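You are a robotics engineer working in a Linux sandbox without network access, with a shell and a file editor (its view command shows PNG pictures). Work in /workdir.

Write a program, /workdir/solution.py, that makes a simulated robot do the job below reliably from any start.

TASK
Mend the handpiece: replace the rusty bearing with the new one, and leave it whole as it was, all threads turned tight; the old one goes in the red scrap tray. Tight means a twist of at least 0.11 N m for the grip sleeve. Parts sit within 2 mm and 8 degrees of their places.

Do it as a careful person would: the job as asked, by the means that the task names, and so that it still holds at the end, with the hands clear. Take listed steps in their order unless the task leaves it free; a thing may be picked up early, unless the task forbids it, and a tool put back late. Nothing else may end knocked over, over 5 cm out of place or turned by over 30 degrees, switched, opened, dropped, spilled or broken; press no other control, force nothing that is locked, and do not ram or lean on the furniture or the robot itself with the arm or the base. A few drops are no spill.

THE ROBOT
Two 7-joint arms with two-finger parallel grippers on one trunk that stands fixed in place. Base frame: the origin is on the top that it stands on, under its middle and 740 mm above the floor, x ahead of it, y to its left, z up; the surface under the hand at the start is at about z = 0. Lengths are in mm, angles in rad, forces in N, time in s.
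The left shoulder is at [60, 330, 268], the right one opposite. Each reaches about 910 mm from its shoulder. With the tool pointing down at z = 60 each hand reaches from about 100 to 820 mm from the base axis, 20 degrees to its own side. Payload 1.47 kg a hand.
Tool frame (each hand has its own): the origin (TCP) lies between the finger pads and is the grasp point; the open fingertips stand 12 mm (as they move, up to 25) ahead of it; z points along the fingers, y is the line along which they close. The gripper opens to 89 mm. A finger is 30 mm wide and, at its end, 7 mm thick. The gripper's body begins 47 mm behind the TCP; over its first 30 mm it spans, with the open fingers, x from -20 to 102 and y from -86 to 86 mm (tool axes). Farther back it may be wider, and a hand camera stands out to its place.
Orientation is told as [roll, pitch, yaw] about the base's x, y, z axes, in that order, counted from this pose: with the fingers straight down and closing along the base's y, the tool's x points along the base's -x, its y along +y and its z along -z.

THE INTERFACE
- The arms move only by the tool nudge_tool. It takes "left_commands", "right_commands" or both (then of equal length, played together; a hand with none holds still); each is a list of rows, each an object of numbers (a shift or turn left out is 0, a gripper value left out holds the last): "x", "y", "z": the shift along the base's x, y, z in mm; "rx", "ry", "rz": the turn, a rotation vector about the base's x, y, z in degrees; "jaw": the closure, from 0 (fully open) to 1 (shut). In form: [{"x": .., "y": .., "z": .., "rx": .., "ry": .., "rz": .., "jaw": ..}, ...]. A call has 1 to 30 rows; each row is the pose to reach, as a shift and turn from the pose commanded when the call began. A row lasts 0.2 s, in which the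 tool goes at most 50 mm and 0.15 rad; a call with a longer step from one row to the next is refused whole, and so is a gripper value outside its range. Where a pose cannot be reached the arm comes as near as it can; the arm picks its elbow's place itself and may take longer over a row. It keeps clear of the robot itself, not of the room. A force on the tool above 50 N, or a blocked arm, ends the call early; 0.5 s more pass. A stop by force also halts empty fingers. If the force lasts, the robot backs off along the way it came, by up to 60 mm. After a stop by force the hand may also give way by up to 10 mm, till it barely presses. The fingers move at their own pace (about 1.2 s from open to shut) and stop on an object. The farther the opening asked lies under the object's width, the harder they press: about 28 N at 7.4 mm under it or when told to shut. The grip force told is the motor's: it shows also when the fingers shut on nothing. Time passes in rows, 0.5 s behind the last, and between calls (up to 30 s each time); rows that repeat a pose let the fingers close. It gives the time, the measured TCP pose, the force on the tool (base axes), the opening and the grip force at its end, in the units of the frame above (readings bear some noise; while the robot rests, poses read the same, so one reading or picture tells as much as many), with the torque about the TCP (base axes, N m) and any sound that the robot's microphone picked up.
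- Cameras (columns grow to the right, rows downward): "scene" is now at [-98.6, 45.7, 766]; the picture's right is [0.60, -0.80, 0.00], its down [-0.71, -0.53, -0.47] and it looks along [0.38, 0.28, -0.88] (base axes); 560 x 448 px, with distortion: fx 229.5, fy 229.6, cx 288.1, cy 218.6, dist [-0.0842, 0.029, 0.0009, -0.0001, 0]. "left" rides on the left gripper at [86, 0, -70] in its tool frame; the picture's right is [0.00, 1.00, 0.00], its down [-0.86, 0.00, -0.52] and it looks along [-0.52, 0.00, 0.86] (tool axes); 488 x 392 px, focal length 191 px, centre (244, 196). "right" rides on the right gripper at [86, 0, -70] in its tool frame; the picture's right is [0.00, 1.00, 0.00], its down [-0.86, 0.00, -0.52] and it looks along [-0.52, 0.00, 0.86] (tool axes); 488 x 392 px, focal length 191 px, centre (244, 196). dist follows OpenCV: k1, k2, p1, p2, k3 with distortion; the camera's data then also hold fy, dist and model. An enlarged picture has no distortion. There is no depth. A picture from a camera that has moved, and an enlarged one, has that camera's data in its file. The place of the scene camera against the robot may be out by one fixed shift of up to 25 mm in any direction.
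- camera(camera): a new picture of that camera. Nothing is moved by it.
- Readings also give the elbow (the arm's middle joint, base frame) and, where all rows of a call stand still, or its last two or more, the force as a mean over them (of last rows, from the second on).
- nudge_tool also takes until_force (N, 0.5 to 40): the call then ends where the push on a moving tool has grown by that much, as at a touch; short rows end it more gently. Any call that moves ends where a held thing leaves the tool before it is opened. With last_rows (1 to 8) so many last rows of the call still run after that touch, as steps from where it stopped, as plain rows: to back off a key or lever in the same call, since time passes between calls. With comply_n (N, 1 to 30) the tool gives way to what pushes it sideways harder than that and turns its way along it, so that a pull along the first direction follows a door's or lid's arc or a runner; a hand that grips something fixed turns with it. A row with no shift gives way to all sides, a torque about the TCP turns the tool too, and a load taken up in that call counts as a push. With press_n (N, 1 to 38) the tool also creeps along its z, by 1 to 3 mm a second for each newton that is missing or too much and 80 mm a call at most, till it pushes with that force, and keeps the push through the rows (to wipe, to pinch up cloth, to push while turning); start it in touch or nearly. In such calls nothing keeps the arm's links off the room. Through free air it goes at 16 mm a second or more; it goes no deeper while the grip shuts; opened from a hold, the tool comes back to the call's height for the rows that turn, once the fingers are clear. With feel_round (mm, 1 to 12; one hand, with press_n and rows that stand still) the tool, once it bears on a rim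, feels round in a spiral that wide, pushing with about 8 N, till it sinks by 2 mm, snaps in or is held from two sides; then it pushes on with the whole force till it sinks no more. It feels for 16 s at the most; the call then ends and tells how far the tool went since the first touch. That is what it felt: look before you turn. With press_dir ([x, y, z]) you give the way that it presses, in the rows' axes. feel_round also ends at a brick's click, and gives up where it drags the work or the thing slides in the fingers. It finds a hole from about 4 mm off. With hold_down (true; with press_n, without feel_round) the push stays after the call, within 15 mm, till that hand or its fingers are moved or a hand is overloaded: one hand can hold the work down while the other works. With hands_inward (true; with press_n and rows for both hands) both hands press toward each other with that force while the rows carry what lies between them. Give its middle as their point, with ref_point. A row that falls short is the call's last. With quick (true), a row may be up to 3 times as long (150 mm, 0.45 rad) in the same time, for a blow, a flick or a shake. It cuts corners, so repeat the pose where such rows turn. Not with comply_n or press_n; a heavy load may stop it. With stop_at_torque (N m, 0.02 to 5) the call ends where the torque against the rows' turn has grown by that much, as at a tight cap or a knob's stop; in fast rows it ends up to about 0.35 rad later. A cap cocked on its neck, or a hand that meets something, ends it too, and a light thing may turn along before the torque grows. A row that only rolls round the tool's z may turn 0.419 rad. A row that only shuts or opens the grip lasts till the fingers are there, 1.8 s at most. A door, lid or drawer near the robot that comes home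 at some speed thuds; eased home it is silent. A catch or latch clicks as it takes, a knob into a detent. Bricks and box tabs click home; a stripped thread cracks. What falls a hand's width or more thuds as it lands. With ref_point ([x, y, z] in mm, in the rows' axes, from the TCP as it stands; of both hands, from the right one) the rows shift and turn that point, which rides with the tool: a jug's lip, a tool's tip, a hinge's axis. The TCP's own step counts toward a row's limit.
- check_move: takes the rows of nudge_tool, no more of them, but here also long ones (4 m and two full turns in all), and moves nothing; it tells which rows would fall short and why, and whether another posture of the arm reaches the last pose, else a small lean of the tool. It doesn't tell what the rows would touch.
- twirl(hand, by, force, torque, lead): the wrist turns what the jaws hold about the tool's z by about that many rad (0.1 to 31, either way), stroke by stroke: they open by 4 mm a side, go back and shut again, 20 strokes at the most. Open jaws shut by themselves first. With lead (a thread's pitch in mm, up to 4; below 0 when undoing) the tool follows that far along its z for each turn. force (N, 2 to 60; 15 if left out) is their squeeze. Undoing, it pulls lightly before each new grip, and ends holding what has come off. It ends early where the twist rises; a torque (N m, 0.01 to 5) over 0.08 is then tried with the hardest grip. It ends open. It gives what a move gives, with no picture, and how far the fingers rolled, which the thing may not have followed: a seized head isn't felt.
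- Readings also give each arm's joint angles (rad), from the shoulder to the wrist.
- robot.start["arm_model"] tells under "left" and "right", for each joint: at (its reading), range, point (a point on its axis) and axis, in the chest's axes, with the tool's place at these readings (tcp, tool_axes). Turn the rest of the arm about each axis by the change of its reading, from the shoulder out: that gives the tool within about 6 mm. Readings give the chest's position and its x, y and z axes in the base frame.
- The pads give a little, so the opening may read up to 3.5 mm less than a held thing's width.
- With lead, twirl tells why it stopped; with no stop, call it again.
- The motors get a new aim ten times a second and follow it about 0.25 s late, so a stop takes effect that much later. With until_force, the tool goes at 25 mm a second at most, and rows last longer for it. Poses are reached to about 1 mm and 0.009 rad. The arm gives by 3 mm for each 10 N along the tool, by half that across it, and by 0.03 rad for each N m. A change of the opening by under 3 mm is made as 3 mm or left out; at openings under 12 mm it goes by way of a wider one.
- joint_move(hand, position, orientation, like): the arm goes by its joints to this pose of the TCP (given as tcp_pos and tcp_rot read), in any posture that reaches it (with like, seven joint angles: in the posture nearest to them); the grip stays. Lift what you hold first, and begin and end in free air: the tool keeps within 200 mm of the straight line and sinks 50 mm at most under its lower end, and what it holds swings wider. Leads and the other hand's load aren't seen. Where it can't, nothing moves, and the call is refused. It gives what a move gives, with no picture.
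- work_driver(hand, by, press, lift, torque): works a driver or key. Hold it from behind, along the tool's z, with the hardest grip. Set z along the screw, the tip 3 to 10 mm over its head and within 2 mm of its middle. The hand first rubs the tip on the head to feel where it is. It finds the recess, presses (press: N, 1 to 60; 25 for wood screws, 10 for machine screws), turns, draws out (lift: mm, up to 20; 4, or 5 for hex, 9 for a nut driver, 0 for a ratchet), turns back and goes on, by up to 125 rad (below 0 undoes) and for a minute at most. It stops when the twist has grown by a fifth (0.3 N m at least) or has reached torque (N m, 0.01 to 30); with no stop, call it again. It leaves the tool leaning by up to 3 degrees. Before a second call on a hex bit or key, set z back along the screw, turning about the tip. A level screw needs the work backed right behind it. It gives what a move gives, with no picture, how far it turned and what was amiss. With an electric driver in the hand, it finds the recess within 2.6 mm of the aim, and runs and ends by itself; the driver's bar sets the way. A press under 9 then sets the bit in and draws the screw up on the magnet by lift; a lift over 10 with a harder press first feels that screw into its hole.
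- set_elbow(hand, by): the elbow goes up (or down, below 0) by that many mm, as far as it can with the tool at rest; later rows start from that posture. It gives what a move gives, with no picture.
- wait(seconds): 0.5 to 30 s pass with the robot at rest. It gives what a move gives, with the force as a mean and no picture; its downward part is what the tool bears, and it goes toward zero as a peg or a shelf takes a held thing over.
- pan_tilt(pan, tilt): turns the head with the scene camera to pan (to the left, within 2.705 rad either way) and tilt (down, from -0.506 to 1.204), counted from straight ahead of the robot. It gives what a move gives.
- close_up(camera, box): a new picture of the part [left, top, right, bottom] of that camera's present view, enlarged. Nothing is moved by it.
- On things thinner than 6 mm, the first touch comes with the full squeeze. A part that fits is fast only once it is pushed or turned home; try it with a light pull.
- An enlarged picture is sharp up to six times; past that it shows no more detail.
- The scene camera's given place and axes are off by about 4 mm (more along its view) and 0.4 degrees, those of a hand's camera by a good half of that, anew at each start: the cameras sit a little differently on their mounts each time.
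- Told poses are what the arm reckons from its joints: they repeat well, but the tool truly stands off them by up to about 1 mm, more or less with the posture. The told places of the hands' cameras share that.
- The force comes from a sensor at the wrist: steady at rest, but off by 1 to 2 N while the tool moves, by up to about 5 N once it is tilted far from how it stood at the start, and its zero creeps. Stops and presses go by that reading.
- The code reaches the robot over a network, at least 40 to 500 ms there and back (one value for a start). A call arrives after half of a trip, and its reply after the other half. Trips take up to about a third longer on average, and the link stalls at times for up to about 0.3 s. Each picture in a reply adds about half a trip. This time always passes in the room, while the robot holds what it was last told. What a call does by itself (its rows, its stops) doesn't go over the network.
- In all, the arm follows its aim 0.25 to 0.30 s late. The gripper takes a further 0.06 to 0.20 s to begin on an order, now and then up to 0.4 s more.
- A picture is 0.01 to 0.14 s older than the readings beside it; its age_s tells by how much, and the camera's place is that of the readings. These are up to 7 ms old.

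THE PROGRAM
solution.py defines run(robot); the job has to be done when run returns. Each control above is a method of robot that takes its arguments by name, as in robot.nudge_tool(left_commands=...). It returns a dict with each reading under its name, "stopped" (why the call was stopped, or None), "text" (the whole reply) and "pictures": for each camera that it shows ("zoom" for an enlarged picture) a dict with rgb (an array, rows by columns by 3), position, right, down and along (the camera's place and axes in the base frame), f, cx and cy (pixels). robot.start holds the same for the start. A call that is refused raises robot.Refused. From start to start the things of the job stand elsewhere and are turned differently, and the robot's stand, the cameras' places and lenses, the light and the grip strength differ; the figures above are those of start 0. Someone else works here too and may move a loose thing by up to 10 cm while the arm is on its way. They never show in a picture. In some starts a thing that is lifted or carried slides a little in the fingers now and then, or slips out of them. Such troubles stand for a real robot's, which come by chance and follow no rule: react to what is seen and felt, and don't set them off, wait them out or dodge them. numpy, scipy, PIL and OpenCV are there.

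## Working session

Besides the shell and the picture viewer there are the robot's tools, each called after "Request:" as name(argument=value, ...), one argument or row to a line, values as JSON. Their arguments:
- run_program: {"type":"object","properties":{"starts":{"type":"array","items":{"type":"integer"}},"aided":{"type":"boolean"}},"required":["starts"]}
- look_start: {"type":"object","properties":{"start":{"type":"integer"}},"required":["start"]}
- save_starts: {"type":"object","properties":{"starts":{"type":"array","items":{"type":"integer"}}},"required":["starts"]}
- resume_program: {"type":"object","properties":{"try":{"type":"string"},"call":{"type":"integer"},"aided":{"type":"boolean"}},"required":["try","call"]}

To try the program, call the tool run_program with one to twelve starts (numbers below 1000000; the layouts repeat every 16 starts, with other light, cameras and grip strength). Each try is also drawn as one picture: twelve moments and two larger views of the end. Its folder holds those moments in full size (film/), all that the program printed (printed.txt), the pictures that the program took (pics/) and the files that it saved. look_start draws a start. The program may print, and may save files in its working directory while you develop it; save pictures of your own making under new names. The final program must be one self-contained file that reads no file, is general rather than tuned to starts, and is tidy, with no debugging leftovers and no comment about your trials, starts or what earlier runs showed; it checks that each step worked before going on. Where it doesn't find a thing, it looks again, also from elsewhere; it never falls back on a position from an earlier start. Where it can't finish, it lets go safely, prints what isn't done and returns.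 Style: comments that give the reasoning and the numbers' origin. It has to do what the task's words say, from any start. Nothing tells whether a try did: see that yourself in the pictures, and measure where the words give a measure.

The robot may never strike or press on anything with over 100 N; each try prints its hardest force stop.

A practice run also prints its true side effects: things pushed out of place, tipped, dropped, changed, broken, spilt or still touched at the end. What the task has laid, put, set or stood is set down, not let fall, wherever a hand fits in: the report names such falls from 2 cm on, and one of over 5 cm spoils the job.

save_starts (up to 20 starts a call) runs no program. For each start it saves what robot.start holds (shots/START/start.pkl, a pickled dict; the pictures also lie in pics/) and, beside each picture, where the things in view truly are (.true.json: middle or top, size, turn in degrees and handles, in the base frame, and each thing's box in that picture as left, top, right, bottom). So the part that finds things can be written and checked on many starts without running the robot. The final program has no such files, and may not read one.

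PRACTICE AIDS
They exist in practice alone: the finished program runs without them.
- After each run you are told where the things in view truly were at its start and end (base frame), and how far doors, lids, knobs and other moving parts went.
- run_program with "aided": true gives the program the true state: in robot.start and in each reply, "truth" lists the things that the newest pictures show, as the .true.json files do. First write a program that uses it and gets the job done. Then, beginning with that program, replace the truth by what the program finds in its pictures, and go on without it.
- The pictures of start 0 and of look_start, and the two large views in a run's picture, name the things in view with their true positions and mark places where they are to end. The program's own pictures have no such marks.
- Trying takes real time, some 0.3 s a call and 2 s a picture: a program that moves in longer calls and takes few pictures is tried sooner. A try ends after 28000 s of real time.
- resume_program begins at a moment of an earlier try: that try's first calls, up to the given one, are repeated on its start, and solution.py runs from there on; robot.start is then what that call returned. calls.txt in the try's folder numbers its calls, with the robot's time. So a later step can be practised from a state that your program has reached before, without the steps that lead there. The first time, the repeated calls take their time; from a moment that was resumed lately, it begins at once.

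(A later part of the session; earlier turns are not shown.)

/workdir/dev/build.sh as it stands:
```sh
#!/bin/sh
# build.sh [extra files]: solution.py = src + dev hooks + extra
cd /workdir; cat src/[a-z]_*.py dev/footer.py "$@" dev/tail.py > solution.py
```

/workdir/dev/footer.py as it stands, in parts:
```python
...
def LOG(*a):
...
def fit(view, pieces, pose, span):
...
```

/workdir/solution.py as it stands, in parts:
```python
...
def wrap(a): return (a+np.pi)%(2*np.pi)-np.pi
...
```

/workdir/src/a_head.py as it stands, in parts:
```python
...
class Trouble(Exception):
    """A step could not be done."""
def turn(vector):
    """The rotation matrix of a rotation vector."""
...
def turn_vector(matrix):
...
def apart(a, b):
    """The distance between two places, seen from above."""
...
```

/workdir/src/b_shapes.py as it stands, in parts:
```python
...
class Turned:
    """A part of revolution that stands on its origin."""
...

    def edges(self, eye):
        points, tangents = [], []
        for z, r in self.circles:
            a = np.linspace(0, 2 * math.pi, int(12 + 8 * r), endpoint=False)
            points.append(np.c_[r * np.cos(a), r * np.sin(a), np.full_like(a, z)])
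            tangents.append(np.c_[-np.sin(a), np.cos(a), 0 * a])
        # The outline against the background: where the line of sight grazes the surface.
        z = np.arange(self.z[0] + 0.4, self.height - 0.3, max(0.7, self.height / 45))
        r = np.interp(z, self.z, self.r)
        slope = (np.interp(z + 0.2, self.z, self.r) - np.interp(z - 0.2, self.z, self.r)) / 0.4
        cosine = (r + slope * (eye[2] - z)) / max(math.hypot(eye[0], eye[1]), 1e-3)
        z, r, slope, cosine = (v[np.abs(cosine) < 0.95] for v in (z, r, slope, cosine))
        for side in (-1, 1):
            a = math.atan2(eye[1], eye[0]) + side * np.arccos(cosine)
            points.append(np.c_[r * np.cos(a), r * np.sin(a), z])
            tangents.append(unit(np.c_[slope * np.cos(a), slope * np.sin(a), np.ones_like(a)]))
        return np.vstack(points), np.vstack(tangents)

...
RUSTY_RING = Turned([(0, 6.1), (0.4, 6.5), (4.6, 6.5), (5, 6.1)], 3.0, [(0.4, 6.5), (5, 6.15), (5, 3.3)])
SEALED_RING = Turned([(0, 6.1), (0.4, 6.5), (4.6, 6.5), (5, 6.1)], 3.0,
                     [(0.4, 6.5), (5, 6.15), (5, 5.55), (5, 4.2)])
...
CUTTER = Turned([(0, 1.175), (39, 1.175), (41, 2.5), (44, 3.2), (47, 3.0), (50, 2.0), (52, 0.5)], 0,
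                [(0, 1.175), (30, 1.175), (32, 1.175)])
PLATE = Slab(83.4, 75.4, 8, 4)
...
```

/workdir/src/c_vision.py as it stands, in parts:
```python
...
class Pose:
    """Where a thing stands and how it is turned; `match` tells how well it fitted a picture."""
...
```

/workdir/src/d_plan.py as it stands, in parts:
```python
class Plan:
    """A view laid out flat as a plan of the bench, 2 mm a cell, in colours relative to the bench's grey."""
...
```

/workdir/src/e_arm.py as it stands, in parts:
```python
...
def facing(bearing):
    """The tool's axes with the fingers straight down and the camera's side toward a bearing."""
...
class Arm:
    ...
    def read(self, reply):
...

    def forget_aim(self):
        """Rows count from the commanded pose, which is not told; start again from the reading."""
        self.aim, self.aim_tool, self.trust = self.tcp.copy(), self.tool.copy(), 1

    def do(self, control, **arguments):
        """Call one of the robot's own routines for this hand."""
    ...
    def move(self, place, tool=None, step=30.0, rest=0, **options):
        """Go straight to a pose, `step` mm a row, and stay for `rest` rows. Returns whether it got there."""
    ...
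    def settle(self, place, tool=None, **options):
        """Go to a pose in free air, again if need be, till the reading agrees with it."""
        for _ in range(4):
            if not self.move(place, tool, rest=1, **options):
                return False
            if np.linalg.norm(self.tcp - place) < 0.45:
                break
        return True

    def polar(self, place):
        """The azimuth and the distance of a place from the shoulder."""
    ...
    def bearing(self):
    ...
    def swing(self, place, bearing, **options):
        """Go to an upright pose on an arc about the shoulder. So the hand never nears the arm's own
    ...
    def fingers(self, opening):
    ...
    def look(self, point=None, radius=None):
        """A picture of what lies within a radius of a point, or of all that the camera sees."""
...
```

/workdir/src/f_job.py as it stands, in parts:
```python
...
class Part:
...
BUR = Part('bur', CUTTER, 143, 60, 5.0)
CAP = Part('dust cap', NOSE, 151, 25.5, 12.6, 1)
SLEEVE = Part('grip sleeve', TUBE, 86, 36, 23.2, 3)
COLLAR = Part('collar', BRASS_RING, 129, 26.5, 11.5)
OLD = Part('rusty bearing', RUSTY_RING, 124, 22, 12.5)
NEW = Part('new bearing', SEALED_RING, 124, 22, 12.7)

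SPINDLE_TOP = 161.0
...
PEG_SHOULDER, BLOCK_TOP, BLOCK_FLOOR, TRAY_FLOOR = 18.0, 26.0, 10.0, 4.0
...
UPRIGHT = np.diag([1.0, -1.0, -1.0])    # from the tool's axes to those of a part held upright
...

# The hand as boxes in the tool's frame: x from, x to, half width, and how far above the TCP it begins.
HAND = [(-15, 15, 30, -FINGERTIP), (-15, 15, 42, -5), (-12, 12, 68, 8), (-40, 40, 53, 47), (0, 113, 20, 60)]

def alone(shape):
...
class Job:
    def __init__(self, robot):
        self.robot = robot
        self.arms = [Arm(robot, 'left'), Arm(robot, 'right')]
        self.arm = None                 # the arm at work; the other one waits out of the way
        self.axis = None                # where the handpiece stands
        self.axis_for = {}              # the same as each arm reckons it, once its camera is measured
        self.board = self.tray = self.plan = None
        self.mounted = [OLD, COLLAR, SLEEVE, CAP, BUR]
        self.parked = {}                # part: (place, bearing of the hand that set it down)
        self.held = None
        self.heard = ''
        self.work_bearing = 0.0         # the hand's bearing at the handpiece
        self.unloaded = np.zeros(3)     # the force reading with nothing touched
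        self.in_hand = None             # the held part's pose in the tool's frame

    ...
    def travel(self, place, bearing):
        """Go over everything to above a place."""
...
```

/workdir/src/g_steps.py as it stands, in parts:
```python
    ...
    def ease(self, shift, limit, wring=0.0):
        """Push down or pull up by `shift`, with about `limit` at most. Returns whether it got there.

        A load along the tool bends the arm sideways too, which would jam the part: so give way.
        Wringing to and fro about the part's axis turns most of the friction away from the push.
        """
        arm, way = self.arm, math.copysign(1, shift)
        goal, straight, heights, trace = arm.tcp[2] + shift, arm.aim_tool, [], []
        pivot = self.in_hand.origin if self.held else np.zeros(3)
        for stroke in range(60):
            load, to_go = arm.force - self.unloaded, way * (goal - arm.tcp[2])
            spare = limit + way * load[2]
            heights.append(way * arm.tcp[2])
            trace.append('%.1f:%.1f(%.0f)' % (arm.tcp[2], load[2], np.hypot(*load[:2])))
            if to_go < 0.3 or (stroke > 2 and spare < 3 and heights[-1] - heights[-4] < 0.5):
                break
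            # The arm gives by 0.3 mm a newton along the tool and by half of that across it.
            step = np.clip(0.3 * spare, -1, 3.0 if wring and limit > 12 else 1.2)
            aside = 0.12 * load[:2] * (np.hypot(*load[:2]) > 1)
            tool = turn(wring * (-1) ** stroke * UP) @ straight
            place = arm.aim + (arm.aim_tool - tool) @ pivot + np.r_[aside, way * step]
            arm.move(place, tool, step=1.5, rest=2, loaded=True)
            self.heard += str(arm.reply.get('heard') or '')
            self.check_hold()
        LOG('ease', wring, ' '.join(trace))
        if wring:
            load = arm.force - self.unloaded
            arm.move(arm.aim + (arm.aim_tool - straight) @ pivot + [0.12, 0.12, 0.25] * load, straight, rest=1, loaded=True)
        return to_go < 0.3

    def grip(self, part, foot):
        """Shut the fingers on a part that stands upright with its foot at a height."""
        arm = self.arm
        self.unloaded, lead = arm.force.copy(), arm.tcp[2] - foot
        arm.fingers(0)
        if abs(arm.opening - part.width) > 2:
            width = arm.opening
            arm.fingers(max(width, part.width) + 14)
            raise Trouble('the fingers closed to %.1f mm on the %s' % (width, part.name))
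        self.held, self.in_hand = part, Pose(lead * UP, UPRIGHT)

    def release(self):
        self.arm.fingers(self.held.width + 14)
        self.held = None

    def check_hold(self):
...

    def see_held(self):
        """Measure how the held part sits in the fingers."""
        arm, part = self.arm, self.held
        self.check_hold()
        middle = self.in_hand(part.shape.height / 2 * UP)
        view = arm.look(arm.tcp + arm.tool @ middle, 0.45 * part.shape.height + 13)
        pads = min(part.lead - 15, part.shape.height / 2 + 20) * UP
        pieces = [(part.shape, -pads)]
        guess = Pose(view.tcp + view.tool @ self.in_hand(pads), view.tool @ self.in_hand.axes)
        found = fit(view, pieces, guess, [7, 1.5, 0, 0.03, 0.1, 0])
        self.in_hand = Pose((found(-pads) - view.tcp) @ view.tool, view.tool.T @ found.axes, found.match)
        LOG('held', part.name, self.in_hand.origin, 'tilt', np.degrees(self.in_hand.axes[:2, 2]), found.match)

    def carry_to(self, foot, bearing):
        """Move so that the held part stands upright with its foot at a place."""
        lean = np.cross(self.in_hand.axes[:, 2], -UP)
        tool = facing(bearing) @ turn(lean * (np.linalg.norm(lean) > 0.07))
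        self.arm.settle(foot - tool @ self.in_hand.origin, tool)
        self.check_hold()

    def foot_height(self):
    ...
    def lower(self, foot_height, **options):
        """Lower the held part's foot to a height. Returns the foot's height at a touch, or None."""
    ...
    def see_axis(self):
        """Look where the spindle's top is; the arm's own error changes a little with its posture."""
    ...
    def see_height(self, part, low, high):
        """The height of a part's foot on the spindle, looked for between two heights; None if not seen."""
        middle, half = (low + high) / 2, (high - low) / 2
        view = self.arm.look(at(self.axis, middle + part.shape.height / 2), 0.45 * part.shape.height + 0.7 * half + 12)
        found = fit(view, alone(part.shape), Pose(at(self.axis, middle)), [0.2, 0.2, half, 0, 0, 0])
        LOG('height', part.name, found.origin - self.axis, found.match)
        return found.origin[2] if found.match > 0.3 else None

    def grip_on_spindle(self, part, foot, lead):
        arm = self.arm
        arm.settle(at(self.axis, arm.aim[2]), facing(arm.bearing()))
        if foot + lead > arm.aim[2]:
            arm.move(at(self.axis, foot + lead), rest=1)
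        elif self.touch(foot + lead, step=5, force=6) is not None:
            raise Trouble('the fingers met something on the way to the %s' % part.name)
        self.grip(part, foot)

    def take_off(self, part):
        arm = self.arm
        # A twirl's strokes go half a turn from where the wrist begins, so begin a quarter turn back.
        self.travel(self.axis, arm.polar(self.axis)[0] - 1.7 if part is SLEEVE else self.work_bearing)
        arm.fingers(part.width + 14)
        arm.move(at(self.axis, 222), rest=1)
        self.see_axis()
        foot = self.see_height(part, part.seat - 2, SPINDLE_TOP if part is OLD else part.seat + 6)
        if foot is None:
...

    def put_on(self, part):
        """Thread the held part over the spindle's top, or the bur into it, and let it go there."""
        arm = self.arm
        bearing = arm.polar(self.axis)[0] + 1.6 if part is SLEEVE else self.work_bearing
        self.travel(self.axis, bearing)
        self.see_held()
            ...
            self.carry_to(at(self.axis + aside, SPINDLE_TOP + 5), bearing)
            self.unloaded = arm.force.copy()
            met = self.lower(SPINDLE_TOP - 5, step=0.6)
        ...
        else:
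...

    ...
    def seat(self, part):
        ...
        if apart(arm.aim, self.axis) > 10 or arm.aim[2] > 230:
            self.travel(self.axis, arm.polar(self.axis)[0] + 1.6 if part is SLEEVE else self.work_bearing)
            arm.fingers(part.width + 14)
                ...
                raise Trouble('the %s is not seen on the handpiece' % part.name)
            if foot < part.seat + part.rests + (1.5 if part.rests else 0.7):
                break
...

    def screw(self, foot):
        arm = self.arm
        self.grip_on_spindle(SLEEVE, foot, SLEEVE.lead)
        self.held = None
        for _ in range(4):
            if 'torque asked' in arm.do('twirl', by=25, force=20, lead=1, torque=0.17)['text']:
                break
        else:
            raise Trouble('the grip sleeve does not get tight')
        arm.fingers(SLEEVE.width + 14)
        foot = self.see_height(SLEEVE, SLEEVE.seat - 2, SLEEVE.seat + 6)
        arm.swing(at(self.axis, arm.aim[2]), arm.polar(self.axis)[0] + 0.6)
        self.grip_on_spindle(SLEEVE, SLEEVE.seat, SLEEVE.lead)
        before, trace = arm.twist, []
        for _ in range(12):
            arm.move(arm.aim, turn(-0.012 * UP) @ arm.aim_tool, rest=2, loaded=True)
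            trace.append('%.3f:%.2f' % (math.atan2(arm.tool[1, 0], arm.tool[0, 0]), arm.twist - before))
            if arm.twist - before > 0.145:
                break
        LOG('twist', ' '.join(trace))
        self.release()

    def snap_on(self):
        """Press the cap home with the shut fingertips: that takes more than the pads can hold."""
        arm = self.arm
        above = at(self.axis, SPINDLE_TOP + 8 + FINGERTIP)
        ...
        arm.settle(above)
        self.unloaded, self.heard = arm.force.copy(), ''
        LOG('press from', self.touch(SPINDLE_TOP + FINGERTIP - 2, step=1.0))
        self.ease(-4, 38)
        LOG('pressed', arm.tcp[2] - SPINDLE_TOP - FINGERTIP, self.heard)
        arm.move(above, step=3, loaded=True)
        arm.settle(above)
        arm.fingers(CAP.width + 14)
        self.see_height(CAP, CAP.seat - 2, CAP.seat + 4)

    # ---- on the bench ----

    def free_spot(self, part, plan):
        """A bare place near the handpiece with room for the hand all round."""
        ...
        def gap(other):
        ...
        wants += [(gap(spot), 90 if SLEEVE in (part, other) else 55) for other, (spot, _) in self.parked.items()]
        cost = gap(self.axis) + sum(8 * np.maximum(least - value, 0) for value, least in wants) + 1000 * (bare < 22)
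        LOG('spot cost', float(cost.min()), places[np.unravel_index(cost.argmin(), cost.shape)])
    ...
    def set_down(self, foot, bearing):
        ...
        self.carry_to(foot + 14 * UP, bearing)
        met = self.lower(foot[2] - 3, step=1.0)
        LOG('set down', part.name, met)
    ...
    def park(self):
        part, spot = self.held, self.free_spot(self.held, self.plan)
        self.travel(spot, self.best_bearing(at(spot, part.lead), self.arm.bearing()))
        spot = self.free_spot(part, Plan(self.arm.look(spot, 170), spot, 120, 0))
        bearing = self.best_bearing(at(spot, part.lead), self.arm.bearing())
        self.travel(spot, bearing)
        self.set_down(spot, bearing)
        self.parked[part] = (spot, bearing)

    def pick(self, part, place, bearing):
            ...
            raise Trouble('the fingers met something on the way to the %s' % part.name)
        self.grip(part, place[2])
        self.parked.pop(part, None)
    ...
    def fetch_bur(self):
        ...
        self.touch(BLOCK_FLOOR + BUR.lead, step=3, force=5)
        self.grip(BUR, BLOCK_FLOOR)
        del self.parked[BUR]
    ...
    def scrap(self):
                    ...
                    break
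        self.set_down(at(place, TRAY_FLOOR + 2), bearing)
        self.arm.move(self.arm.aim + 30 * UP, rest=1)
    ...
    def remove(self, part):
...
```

View /workdir/pics/m.png

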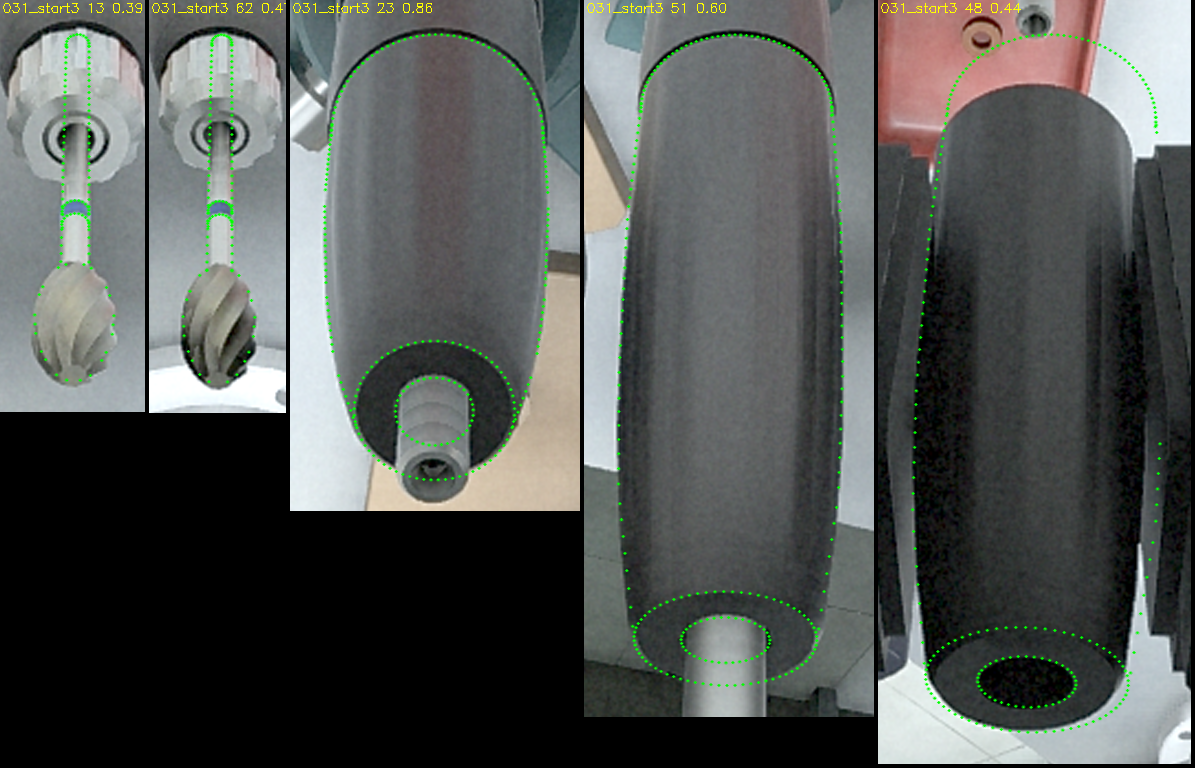

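```bash
cd /workdir
python3 - <<'E'
p='/workdir/src/b_shapes.py'; s=open(p).read()
s=s.replace('''    def edges(self, eye):
        points, tangents = [], []
        for z, r in self.circles:''','''    def above(self, height):
        """The part without what lies under a height."""
        outline = [(height, np.interp(height, self.z, self.r))] + [p for p in zip(self.z, self.r) if p[0] > height]
        return Turned(outline, self.bore, [circle for circle in self.circles if circle[0] >= height])

    def edges(self, eye):
        points, tangents = [], []
        for z, r in self.circles:''',1)
s=s.replace("[(0, 1.175), (30, 1.175), (32, 1.175)])","[(30, 1.175), (32, 1.175)])")
open(p,'w').write(s)

p='/workdir/src/g_steps.py'; s=open(p).read()
def sub(a,b,new):
    global s
    i=s.index(a); j=s.index(b,i); s=s[:i]+new+s[j:]
s=s.replace('''            if to_go < 0.3 or (stroke > 2 and spare < 3 and heights[-1] - heights[-4] < 0.5):
                break''','''            if to_go < 0.3 or sounds or (stroke > 2 and spare < 3 and heights[-1] - heights[-4] < 0.5):
                break''')
s=s.replace("goal, straight, heights, trace = arm.tcp[2] + shift, arm.aim_tool, [], []","goal, straight, heights, sounds, trace = arm.tcp[2] + shift, arm.aim_tool, [], False, []")
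s=s.replace('''            self.heard += str(arm.reply.get('heard') or '')
''','''            sounds = arm.heard('pop') or arm.heard('snap')
''')
s=s.replace("        return to_go < 0.3\n","        return to_go < 0.3 or sounds\n")
sub("    def grip(self, part, foot):","    def release(self):",'''    def grip(self, part, foot):
        """Shut the fingers on a part that stands upright with its foot at a place."""
        arm = self.arm
        self.unloaded = arm.force.copy()
        arm.fingers(0)
        if abs(arm.opening - part.width) > 2:
            width = arm.opening
            arm.fingers(max(width, part.width) + 14)
            raise Trouble('the fingers closed to %.1f mm on the %s' % (width, part.name))
        # The pads centre the part along y.
        self.held, self.in_hand = part, Pose((foot - arm.tcp) @ arm.tool * [1, 0, 1], UPRIGHT)

''')
sub("    def see_held(self):","    def carry_to(",'''    def see_held(self):
        """Measure how the held part sits in the fingers, as it may have slid or swung since the grip."""
        arm, part = self.arm, self.held
        self.check_hold()
        middle = self.in_hand(part.shape.height / 2 * UP)
        view = arm.look(arm.tcp + arm.tool @ middle, 0.45 * part.shape.height + 13)
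        pads = min(part.lead - 15, part.shape.height / 2 + 20) * UP
        pieces = [(part.shape, -pads)]
        guess = Pose(view.tcp + view.tool @ self.in_hand(pads - 3 * UP), view.tool @ self.in_hand.axes)
        # One camera can hardly tell a shift toward it from one along the fingers. Weight pulls along
        # the fingers, so anything else is believed only where it fits clearly better.
        slid = fit(view, pieces, guess, [0, 0.6, 6, 0.015, 0, 0])
        swung = fit(view, pieces, guess, [2, 0.6, 6, 0.015, 0.2, 0])
        found = swung if swung.match > slid.match + 0.12 else slid
        for f in (slid, swung):
            LOG('held', part.name, (f(-pads) - view.tcp) @ view.tool, 'tilt', np.degrees((view.tool.T @ f.axes)[:2, 2]), f.match, 'was', self.in_hand.origin)
        if found.match > 0.35:
            self.in_hand = Pose((found(-pads) - view.tcp) @ view.tool, view.tool.T @ found.axes)

''')
sub("        found = fit(view, alone(part.shape), Pose(at(self.axis, middle))","        LOG('height'",'''        shape = part.shape.above(SPINDLE_TOP + 2 - part.seat) if part is BUR else part.shape
        upright = turn(self.arm.bearing() * UP)    # its x points to the camera
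        found = fit(view, alone(shape), Pose(at(self.axis, middle), upright), [0, 0.6, half, 0, 0, 0])
''')
s=s.replace("        self.grip(part, foot)\n","        self.grip(part, at(self.axis, foot))\n")
s=s.replace("self.grip(part, place[2])","self.grip(part, found.origin)")
s=s.replace("self.grip(BUR, BLOCK_FLOOR)","self.grip(BUR, at(place, BLOCK_FLOOR))")
sub("    def take_off(self, part):","    def put_on(",'''    def come_to_handpiece(self, part):
        """Bring the open hand over the handpiece, and look where that stands."""
        self.travel(self.axis, self.work_bearing)
        self.arm.fingers(part.width + 14)
        self.arm.move(at(self.axis, 222), rest=1)
        self.see_axis()

    def take_off(self, part):
        arm = self.arm
        self.come_to_handpiece(part)
        foot = self.see_height(part, part.seat - 2, SPINDLE_TOP if part is OLD else part.seat + 8)
        if foot is None:
            raise Trouble('the %s is not seen on the handpiece' % part.name)
        if abs(foot - part.seat) < 1.2:
            foot = part.seat
        if part is OLD:
            foot = self.wring_up(foot)
        if part is SLEEVE:
            self.unscrew(foot)
        else:
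            self.grip_on_spindle(part, foot, part.lead)
        if part is CAP and not self.pull_cap():
            self.jack_cap()
        clear = SPINDLE_TOP + 3
        while self.foot_height() < clear - 1:
            if part is OLD:
                moved = self.ease(clear - self.foot_height(), 15, wring=0.6)
            else:
                moved = self.ease(1.5, 10) or self.ease(2.5, 15, wring=0.4)
                if moved and abs(arm.force[2] - self.unloaded[2]) < 2.5:
                    arm.move(arm.aim + max(clear - self.foot_height(), 0) * UP, step=3, rest=1, until_force=4)
            if not moved:
                self.release()
                raise Trouble('the %s does not come off' % part.name)
        self.mounted.remove(part)
        arm.move(arm.aim + 12 * UP)
        self.check_hold()

    def wring_up(self, foot):
        """Work the old bearing up near the spindle's top. It creeps in the pads, so grip deep and anew."""
        for _ in range(6):
            if foot > SPINDLE_TOP - 10:
                break
            self.grip_on_spindle(OLD, foot, 18)
            self.ease(min(SPINDLE_TOP - 6 - foot, 17), 17, wring=0.6)
            self.release()
            foot = self.see_height(OLD, foot - 1, SPINDLE_TOP) or foot
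        return foot

    def pull_cap(self):
        """Pull the held cap out of its snap fit. Returns False where the pads slip first."""
        self.ease(1.2, 26)
        pull = self.unloaded[2] - self.arm.force[2]
        if pull > 7:
            self.arm.move(self.arm.aim - 0.3 * pull * UP, step=2, rest=1, loaded=True)
            self.release()
        return pull <= 7

    def jack_cap(self):
        """Lift a tight cap by the sleeve, which ends 1 mm under it and rises by 1 mm a turn; grip it."""
        self.grip_on_spindle(SLEEVE, SLEEVE.seat, SLEEVE.lead, -STROKE / 2)
        for _ in range(5):
            self.twirl(-1)
            if self.arm.heard('pop'):
                break
        self.release()
        self.arm.move(at(self.axis, CAP.seat + CAP.lead + 4), facing(self.work_bearing))
        self.arm.fingers(CAP.width + 14)
        self.grip_on_spindle(CAP, self.see_height(CAP, CAP.seat - 1, CAP.seat + 8) or CAP.seat + 1, CAP.lead)

    def twirl(self, way, **options):
        """One stroke on the sleeve, 1 to screw it down and -1 to undo it, with the camera kept facing
        away from the arm's base. Returns what the robot tells of it."""
        arm = self.arm
        begin = facing(arm.polar(self.axis)[0] + way * STROKE / 2)
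        if np.linalg.norm(turn_vector(begin @ arm.tool.T)) > 0.3:
            if arm.opening < SLEEVE.width + 5:
                arm.fingers(SLEEVE.width + 12)
            arm.swing(at(self.axis, arm.aim[2]), arm.polar(self.axis)[0] + way * STROKE / 2)
        return arm.do('twirl', by=way * STROKE, force=30 if way < 0 else 20, lead=way, **options)['text']

    def unscrew(self, foot):
        """Undo the sleeve's thread of three turns, and end holding it."""
        arm = self.arm
        self.grip_on_spindle(SLEEVE, foot, SLEEVE.lead, -STROKE / 2)
        for _ in range(10):
            if 'come off' in self.twirl(-1):
                self.in_hand.origin[0] = 0
                return
        self.release()
        raise Trouble('the grip sleeve does not come off its thread')

''')
s=s.replace('''    def grip_on_spindle(self, part, foot, lead):
        arm = self.arm
        arm.settle(at(self.axis, arm.aim[2]), facing(arm.bearing()))
''','''    def grip_on_spindle(self, part, foot, lead, roll=None):
        arm = self.arm
        if arm.opening < part.width + 10:
            arm.fingers(part.width + 14)
        if roll is not None:
            arm.swing(at(self.axis, arm.aim[2]), arm.polar(self.axis)[0] + roll)
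        arm.settle(at(self.axis, arm.aim[2]), facing(arm.bearing()))
''')
s=s.replace("bearing = arm.polar(self.axis)[0] + 1.6 if part is SLEEVE else self.work_bearing","bearing = self.work_bearing")
sub("            self.travel(self.axis, arm.polar(self.axis)[0] + 1.6 if part","        for _ in range(4):\n            foot = self.see_height","            self.come_to_handpiece(part)\n")
s=s.replace("(1.5 if part.rests else 0.7)","(1.5 if part.rests else 1.0)")
sub("    def screw(self, foot):","    def snap_on(",'''    def screw(self, foot):
        """Screw the sleeve down and tight, and measure the twist that it then holds."""
        arm = self.arm
        self.grip_on_spindle(SLEEVE, foot, SLEEVE.lead, STROKE / 2)
        for _ in range(11):
            if 'torque asked' in self.twirl(1, torque=0.16):
                break
        self.release()
        foot = self.see_height(SLEEVE, SLEEVE.seat - 2, SLEEVE.seat + 6)
        if foot is None or foot > SLEEVE.seat + 1:
            raise Trouble('the grip sleeve is not down on its thread')
        zero, trace = arm.twist, []
        self.grip_on_spindle(SLEEVE, SLEEVE.seat, SLEEVE.lead)
        for _ in range(15):
            arm.move(arm.aim, turn(-0.005 * UP) @ arm.aim_tool, rest=2, loaded=True)
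            twist = arm.twist - zero
            trace.append('%.3f:%.2f' % (math.atan2(arm.tool[1, 0], arm.tool[0, 0]), twist))
            if twist > 0.14:
                break
        LOG('twist', ' '.join(trace))
        self.release()
        if twist < 0.125:
            raise Trouble('the grip sleeve is not tight')

''')
s=s.replace("self.unloaded, self.heard = arm.force.copy(), ''","self.unloaded = arm.force.copy()")
s=s.replace('''        self.ease(-4, 38)
        LOG('pressed', arm.tcp[2] - SPINDLE_TOP - FINGERTIP, self.heard)
''','''        snapped = self.ease(-4, 42)
        LOG('pressed', arm.tcp[2] - SPINDLE_TOP - FINGERTIP, snapped)
''')
s=s.replace('''        self.see_height(CAP, CAP.seat - 2, CAP.seat + 4)
''','''        self.see_height(CAP, CAP.seat - 2, CAP.seat + 4)
        if not snapped:
            raise Trouble('the dust cap does not snap home')
''')
s=s.replace('''        spot = self.free_spot(part, Plan(self.arm.look(spot, 170), spot, 120, 0))
''','''        spot = self.free_spot(part, Plan(self.arm.look(spot, 170), spot, 120, 0), spot)
''')
s=s.replace("def free_spot(self, part, plan):","def free_spot(self, part, plan, near):").replace("self.free_spot(self.held, self.plan)","self.free_spot(self.held, self.plan, self.axis)").replace("cost = gap(self.axis) + sum(","cost = gap(near) + sum(")
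s=s.replace('''        self.travel(spot, bearing)
        self.set_down(spot, bearing)
        self.parked''','''        if apart(spot, self.arm.aim) > 5 or abs(wrap(bearing - self.arm.bearing())) > 0.1:
            self.travel(spot, bearing)
        self.set_down(spot, bearing)
        self.parked''')
open(p,'w').write(s)

p='/workdir/src/e_arm.py'; s=open(p).read()
s=s.replace('''    def forget_aim(self):''','''    def heard(self, sound):
        return sound in str(self.reply.get('heard'))

    def forget_aim(self):''')
open(p,'w').write(s)
p='/workdir/src/f_job.py'; s=open(p).read()
s=s.replace("        self.heard = ''\n","")
s=s.replace("\n# The hand as boxes","STROKE = 2.9      # the wrist's turn in one stroke on the sleeve\n\n# The hand as boxes")
s=s.replace("OLD = Part('rusty bearing', RUSTY_RING, 124, 22, 12.5)","OLD = Part('rusty bearing', RUSTY_RING, 124, 19, 12.5)")
s=s.replace("NEW = Part('new bearing', SEALED_RING, 124, 22, 12.7)","NEW = Part('new bearing', SEALED_RING, 124, 19, 12.7)")
open(p,'w').write(s)
p='/workdir/src/g_steps.py'; s=open(p).read()
s=s.replace("self.set_down(at(place, TRAY_FLOOR + 2), bearing)","self.set_down(at(place, TRAY_FLOOR + max(FINGERTIP - self.in_hand.origin[2], 0)), bearing)")
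s=s.replace("met = self.lower(foot[2] - 3, step=1.0)","met = self.lower(foot[2] - 8, step=1.0)")
open(p,'w').write(s)
E
dev/build.sh; python3 -m py_compile solution.py
```

```text
(no output)
```

Request:
run_program(
  starts=[12,6,0,4,9,14],
  aided=true,
)

```text
start 12: the program ran to its end; ended at 1104 s after 481 calls; force stops 0; side effects: none; picture: runs/034_start12/film.png
truly, at the start (base frame, mm): grip sleeve middle [265.0, 172.0, 118.0], turned -90.0 degrees; dust cap middle [265.0, 172.0, 156.0], turned -90.0 degrees; scrap top [265.0, 59.0, 4.0], turned -90.0 degrees; red scrap tray middle [265.0, 59.0, 10.0], turned -90.0 degrees
truly, at the end (base frame, mm): trimming bur middle [394.0, 223.0, 36.0], turned -93.0 degrees; grip sleeve middle [265.0, 172.0, 118.0], turned -12.0 degrees; dust cap middle [331.0, 5.0, 5.0], turned -76.0 degrees; rusty bearing middle [267.0, 57.0, 7.0], turned -74.0 degrees; scrap top [265.0, 59.0, 4.0], turned -90.0 degrees; red scrap tray middle [265.0, 59.0, 10.0], turned -90.0 degrees; handpiece leaflet middle [584.0, 172.0, 133.0], turned -90.0 degrees; upper articulator frame middle [403.0, -100.0, 10.0], turned -90.0 degrees; parts board middle [374.0, 222.0, 13.0], turned -85.0 degrees; yellow lower cast middle [249.0, -57.0, 17.0], turned -90.0 degrees; black mounting plate middle [250.0, -152.0, 7.0], turned -90.0 degrees; cross bar middle [435.0, -270.0, 4.0], turned -90.0 degrees; lower articulator frame middle [300.0, -270.0, 14.0], turned -90.0 degrees; articulator leaflet middle [629.0, -270.0, 133.0], turned -90.0 degrees
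EXC Trouble('the dust cap is not where it was')

start 6: the program ran to its end; ended at 362 s after 214 calls; force stops 0; side effects: none; picture: runs/034_start6/film.png
truly, at the start (base frame, mm): new bearing middle [311.0, 246.0, 21.0], turned -69.0 degrees; trimming bur middle [265.0, 172.0, 169.0], turned -90.0 degrees; grip sleeve middle [265.0, 172.0, 118.0], turned -90.0 degrees; dust cap middle [265.0, 172.0, 156.0], turned -90.0 degrees; scrap top [214.0, 94.0, 4.0], turned 42.0 degrees; handpiece leaflet middle [609.0, 172.0, 133.0], turned -88.0 degrees; upper articulator frame middle [403.0, -100.0, 10.0], turned -90.0 degrees; yellow lower cast middle [249.0, -57.0, 17.0], turned -90.0 degrees; parts board middle [334.0, 232.0, 13.0], turned -69.0 degrees; articulator leaflet middle [629.0, -270.0, 133.0], turned -90.0 degrees
truly, at the end (base frame, mm): new bearing middle [312.0, 246.0, 21.0], turned -69.0 degrees; trimming bur middle [353.0, 239.0, 36.0], turned -85.0 degrees; grip sleeve middle [265.0, 172.0, 119.0], turned -16.0 degrees; dust cap middle [265.0, 172.0, 156.0], turned 12.0 degrees; scrap top [214.0, 94.0, 4.0], turned 42.0 degrees; parts board middle [335.0, 231.0, 13.0], turned -69.0 degrees; red scrap tray middle [214.0, 94.0, 10.0], turned 42.0 degrees; yellow lower cast middle [249.0, -57.0, 17.0], turned -90.0 degrees; handpiece leaflet middle [609.0, 172.0, 133.0], turned -88.0 degrees; upper articulator frame middle [403.0, -100.0, 10.0], turned -90.0 degrees; black mounting plate middle [250.0, -152.0, 7.0], turned -90.0 degrees
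EXC Trouble('the dust cap is no longer in the fingers')

start 0: the program ran to its end; ended at 65 s after 52 calls; force stops 0; side effects: hp bur is still touched; picture: runs/034_start0/film.png
truly, at the start (base frame, mm): new bearing middle [158.0, 237.0, 21.0], turned -82.0 degrees; trimming bur middle [265.0, 172.0, 169.0], turned -90.0 degrees; grip sleeve middle [265.0, 172.0, 118.0], turned -90.0 degrees; dust cap middle [265.0, 172.0, 156.0], turned -90.0 degrees; scrap top [225.0, 88.0, 4.0], turned -18.0 degrees; red scrap tray middle [225.0, 88.0, 10.0], turned -18.0 degrees; yellow lower cast middle [249.0, -57.0, 17.0], turned -90.0 degrees; handpiece leaflet middle [584.0, 172.0, 133.0], turned -90.0 degrees
truly, at the end (base frame, mm): new bearing middle [158.0, 237.0, 21.0], turned -82.0 degrees; trimming bur middle [222.0, 205.0, 204.0], turned -62.0 degrees; grip sleeve middle [265.0, 172.0, 118.0], turned -90.0 degrees; dust cap middle [265.0, 172.0, 156.0], turned -90.0 degrees; scrap top [225.0, 88.0, 4.0], turned -18.0 degrees; parts board middle [177.0, 218.0, 13.0], turned -82.0 degrees; red scrap tray middle [225.0, 88.0, 10.0], turned -18.0 degrees; yellow lower cast middle [249.0, -57.0, 17.0], turned -90.0 degrees; handpiece leaflet middle [584.0, 172.0, 133.0], turned -90.0 degrees; black mounting plate middle [250.0, -152.0, 7.0], turned -90.0 degrees; upper articulator frame middle [403.0, -100.0, 10.0], turned -90.0 degrees
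EXC Trouble('the arm did not get to [198. 221.]')

start 4: the program ran to its end; ended at 112 s after 65 calls; force stops 0; side effects: hp bur is still touched; picture: runs/034_start4/film.png
truly, at the start (base frame, mm): grip sleeve middle [215.0, 422.0, 118.0], turned -90.0 degrees; dust cap middle [215.0, 422.0, 156.0], turned -90.0 degrees; scrap top [106.0, 592.0, 4.0], turned 3.0 degrees; lower articulator frame middle [250.0, -20.0, 14.0], turned -90.0 degrees; red post middle [364.0, -136.0, 50.0], turned -90.0 degrees; articulator leaflet middle [579.0, -20.0, 133.0], turned -90.0 degrees; upper articulator frame middle [353.0, 150.0, 10.0], turned -90.0 degrees; cross bar middle [385.0, -20.0, 4.0], turned -90.0 degrees
truly, at the end (base frame, mm): new bearing middle [302.0, 488.0, 21.0], turned -104.0 degrees; trimming bur middle [334.0, 459.0, 205.0], turned -78.0 degrees; grip sleeve middle [215.0, 422.0, 118.0], turned -90.0 degrees; dust cap middle [215.0, 422.0, 156.0], turned -90.0 degrees; scrap top [106.0, 592.0, 4.0], turned 3.0 degrees; parts board middle [312.0, 463.0, 13.0], turned -104.0 degrees; handpiece leaflet middle [534.0, 422.0, 133.0], turned -90.0 degrees; red scrap tray middle [106.0, 592.0, 10.0], turned 3.0 degrees; yellow lower cast middle [199.0, 193.0, 17.0], turned -90.0 degrees; upper articulator frame middle [353.0, 150.0, 10.0], turned -90.0 degrees; black mounting plate middle [200.0, 98.0, 7.0], turned -90.0 degrees; flask clamp middle [245.0, -685.0, 103.0], turned -90.0 degrees
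EXC Refused('row 1 steps farther than a row can; nothing moved')

start 9: the program ran to its end; ended at 44 s after 38 calls; force stops 0; side effects: none; picture: runs/034_start9/film.png
truly, at the start (base frame, mm): trimming bur middle [165.0, 172.0, 169.0], turned -90.0 degrees; grip sleeve middle [165.0, 172.0, 118.0], turned -90.0 degrees; dust cap middle [165.0, 172.0, 156.0], turned -90.0 degrees; scrap top [223.0, 96.0, 4.0], turned -143.0 degrees; handpiece leaflet middle [507.0, 167.0, 133.0], turned -90.0 degrees; red scrap tray middle [223.0, 96.0, 10.0], turned -143.0 degrees; upper articulator frame middle [303.0, -100.0, 10.0], turned -90.0 degrees; yellow lower cast middle [149.0, -57.0, 17.0], turned -90.0 degrees
truly, at the end (base frame, mm): new bearing middle [51.0, 200.0, 21.0], turned -84.0 degrees; trimming bur middle [165.0, 172.0, 169.0], turned -90.0 degrees; grip sleeve middle [165.0, 172.0, 118.0], turned -90.0 degrees; dust cap middle [165.0, 172.0, 156.0], turned -90.0 degrees; scrap top [223.0, 96.0, 4.0], turned -143.0 degrees; parts board middle [70.0, 180.0, 13.0], turned -84.0 degrees; red scrap tray middle [223.0, 96.0, 10.0], turned -143.0 degrees; yellow lower cast middle [149.0, -57.0, 17.0], turned -90.0 degrees; handpiece leaflet middle [507.0, 167.0, 133.0], turned -90.0 degrees
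EXC Trouble('the arm did not get to [165. 172.]')

start 14: the program ran to its end; ended at 544 s after 260 calls; force stops 0; side effects: none; picture: runs/034_start14/film.png
truly, at the start (base frame, mm): new bearing middle [234.0, 321.0, 21.0], turned -109.0 degrees; trimming bur middle [265.0, 172.0, 169.0], turned -90.0 degrees; grip sleeve middle [265.0, 172.0, 118.0], turned -90.0 degrees; dust cap middle [265.0, 172.0, 156.0], turned -90.0 degrees; scrap top [199.0, 114.0, 4.0], turned -81.0 degrees; handpiece leaflet middle [584.0, 172.0, 133.0], turned -90.0 degrees; upper articulator frame middle [403.0, -100.0, 10.0], turned -90.0 degrees; yellow lower cast middle [249.0, -57.0, 17.0], turned -90.0 degrees; black mounting plate middle [250.0, -152.0, 7.0], turned -90.0 degrees; red scrap tray middle [199.0, 114.0, 10.0], turned -81.0 degrees
truly, at the end (base frame, mm): new bearing middle [234.0, 320.0, 21.0], turned -110.0 degrees; brass collar middle [362.0, 234.0, 4.0], turned -80.0 degrees; trimming bur middle [260.0, 288.0, 36.0], turned -93.0 degrees; grip sleeve middle [326.0, 71.0, 32.0], turned 5.0 degrees; dust cap middle [422.0, 132.0, 5.0], turned -86.0 degrees; rusty bearing middle [201.0, 119.0, 7.0], turned 176.0 degrees; scrap top [199.0, 114.0, 4.0], turned -81.0 degrees; parts board middle [241.0, 294.0, 13.0], turned -110.0 degrees; red scrap tray middle [199.0, 114.0, 10.0], turned -81.0 degrees; yellow lower cast middle [249.0, -57.0, 17.0], turned -90.0 degrees; handpiece leaflet middle [584.0, 172.0, 133.0], turned -90.0 degrees; upper articulator frame middle [403.0, -100.0, 10.0], turned -90.0 degrees; black mounting plate middle [250.0, -152.0, 7.0], turned -90.0 degrees
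EXC Trouble('the arm did not get to [233. 321.]')
```

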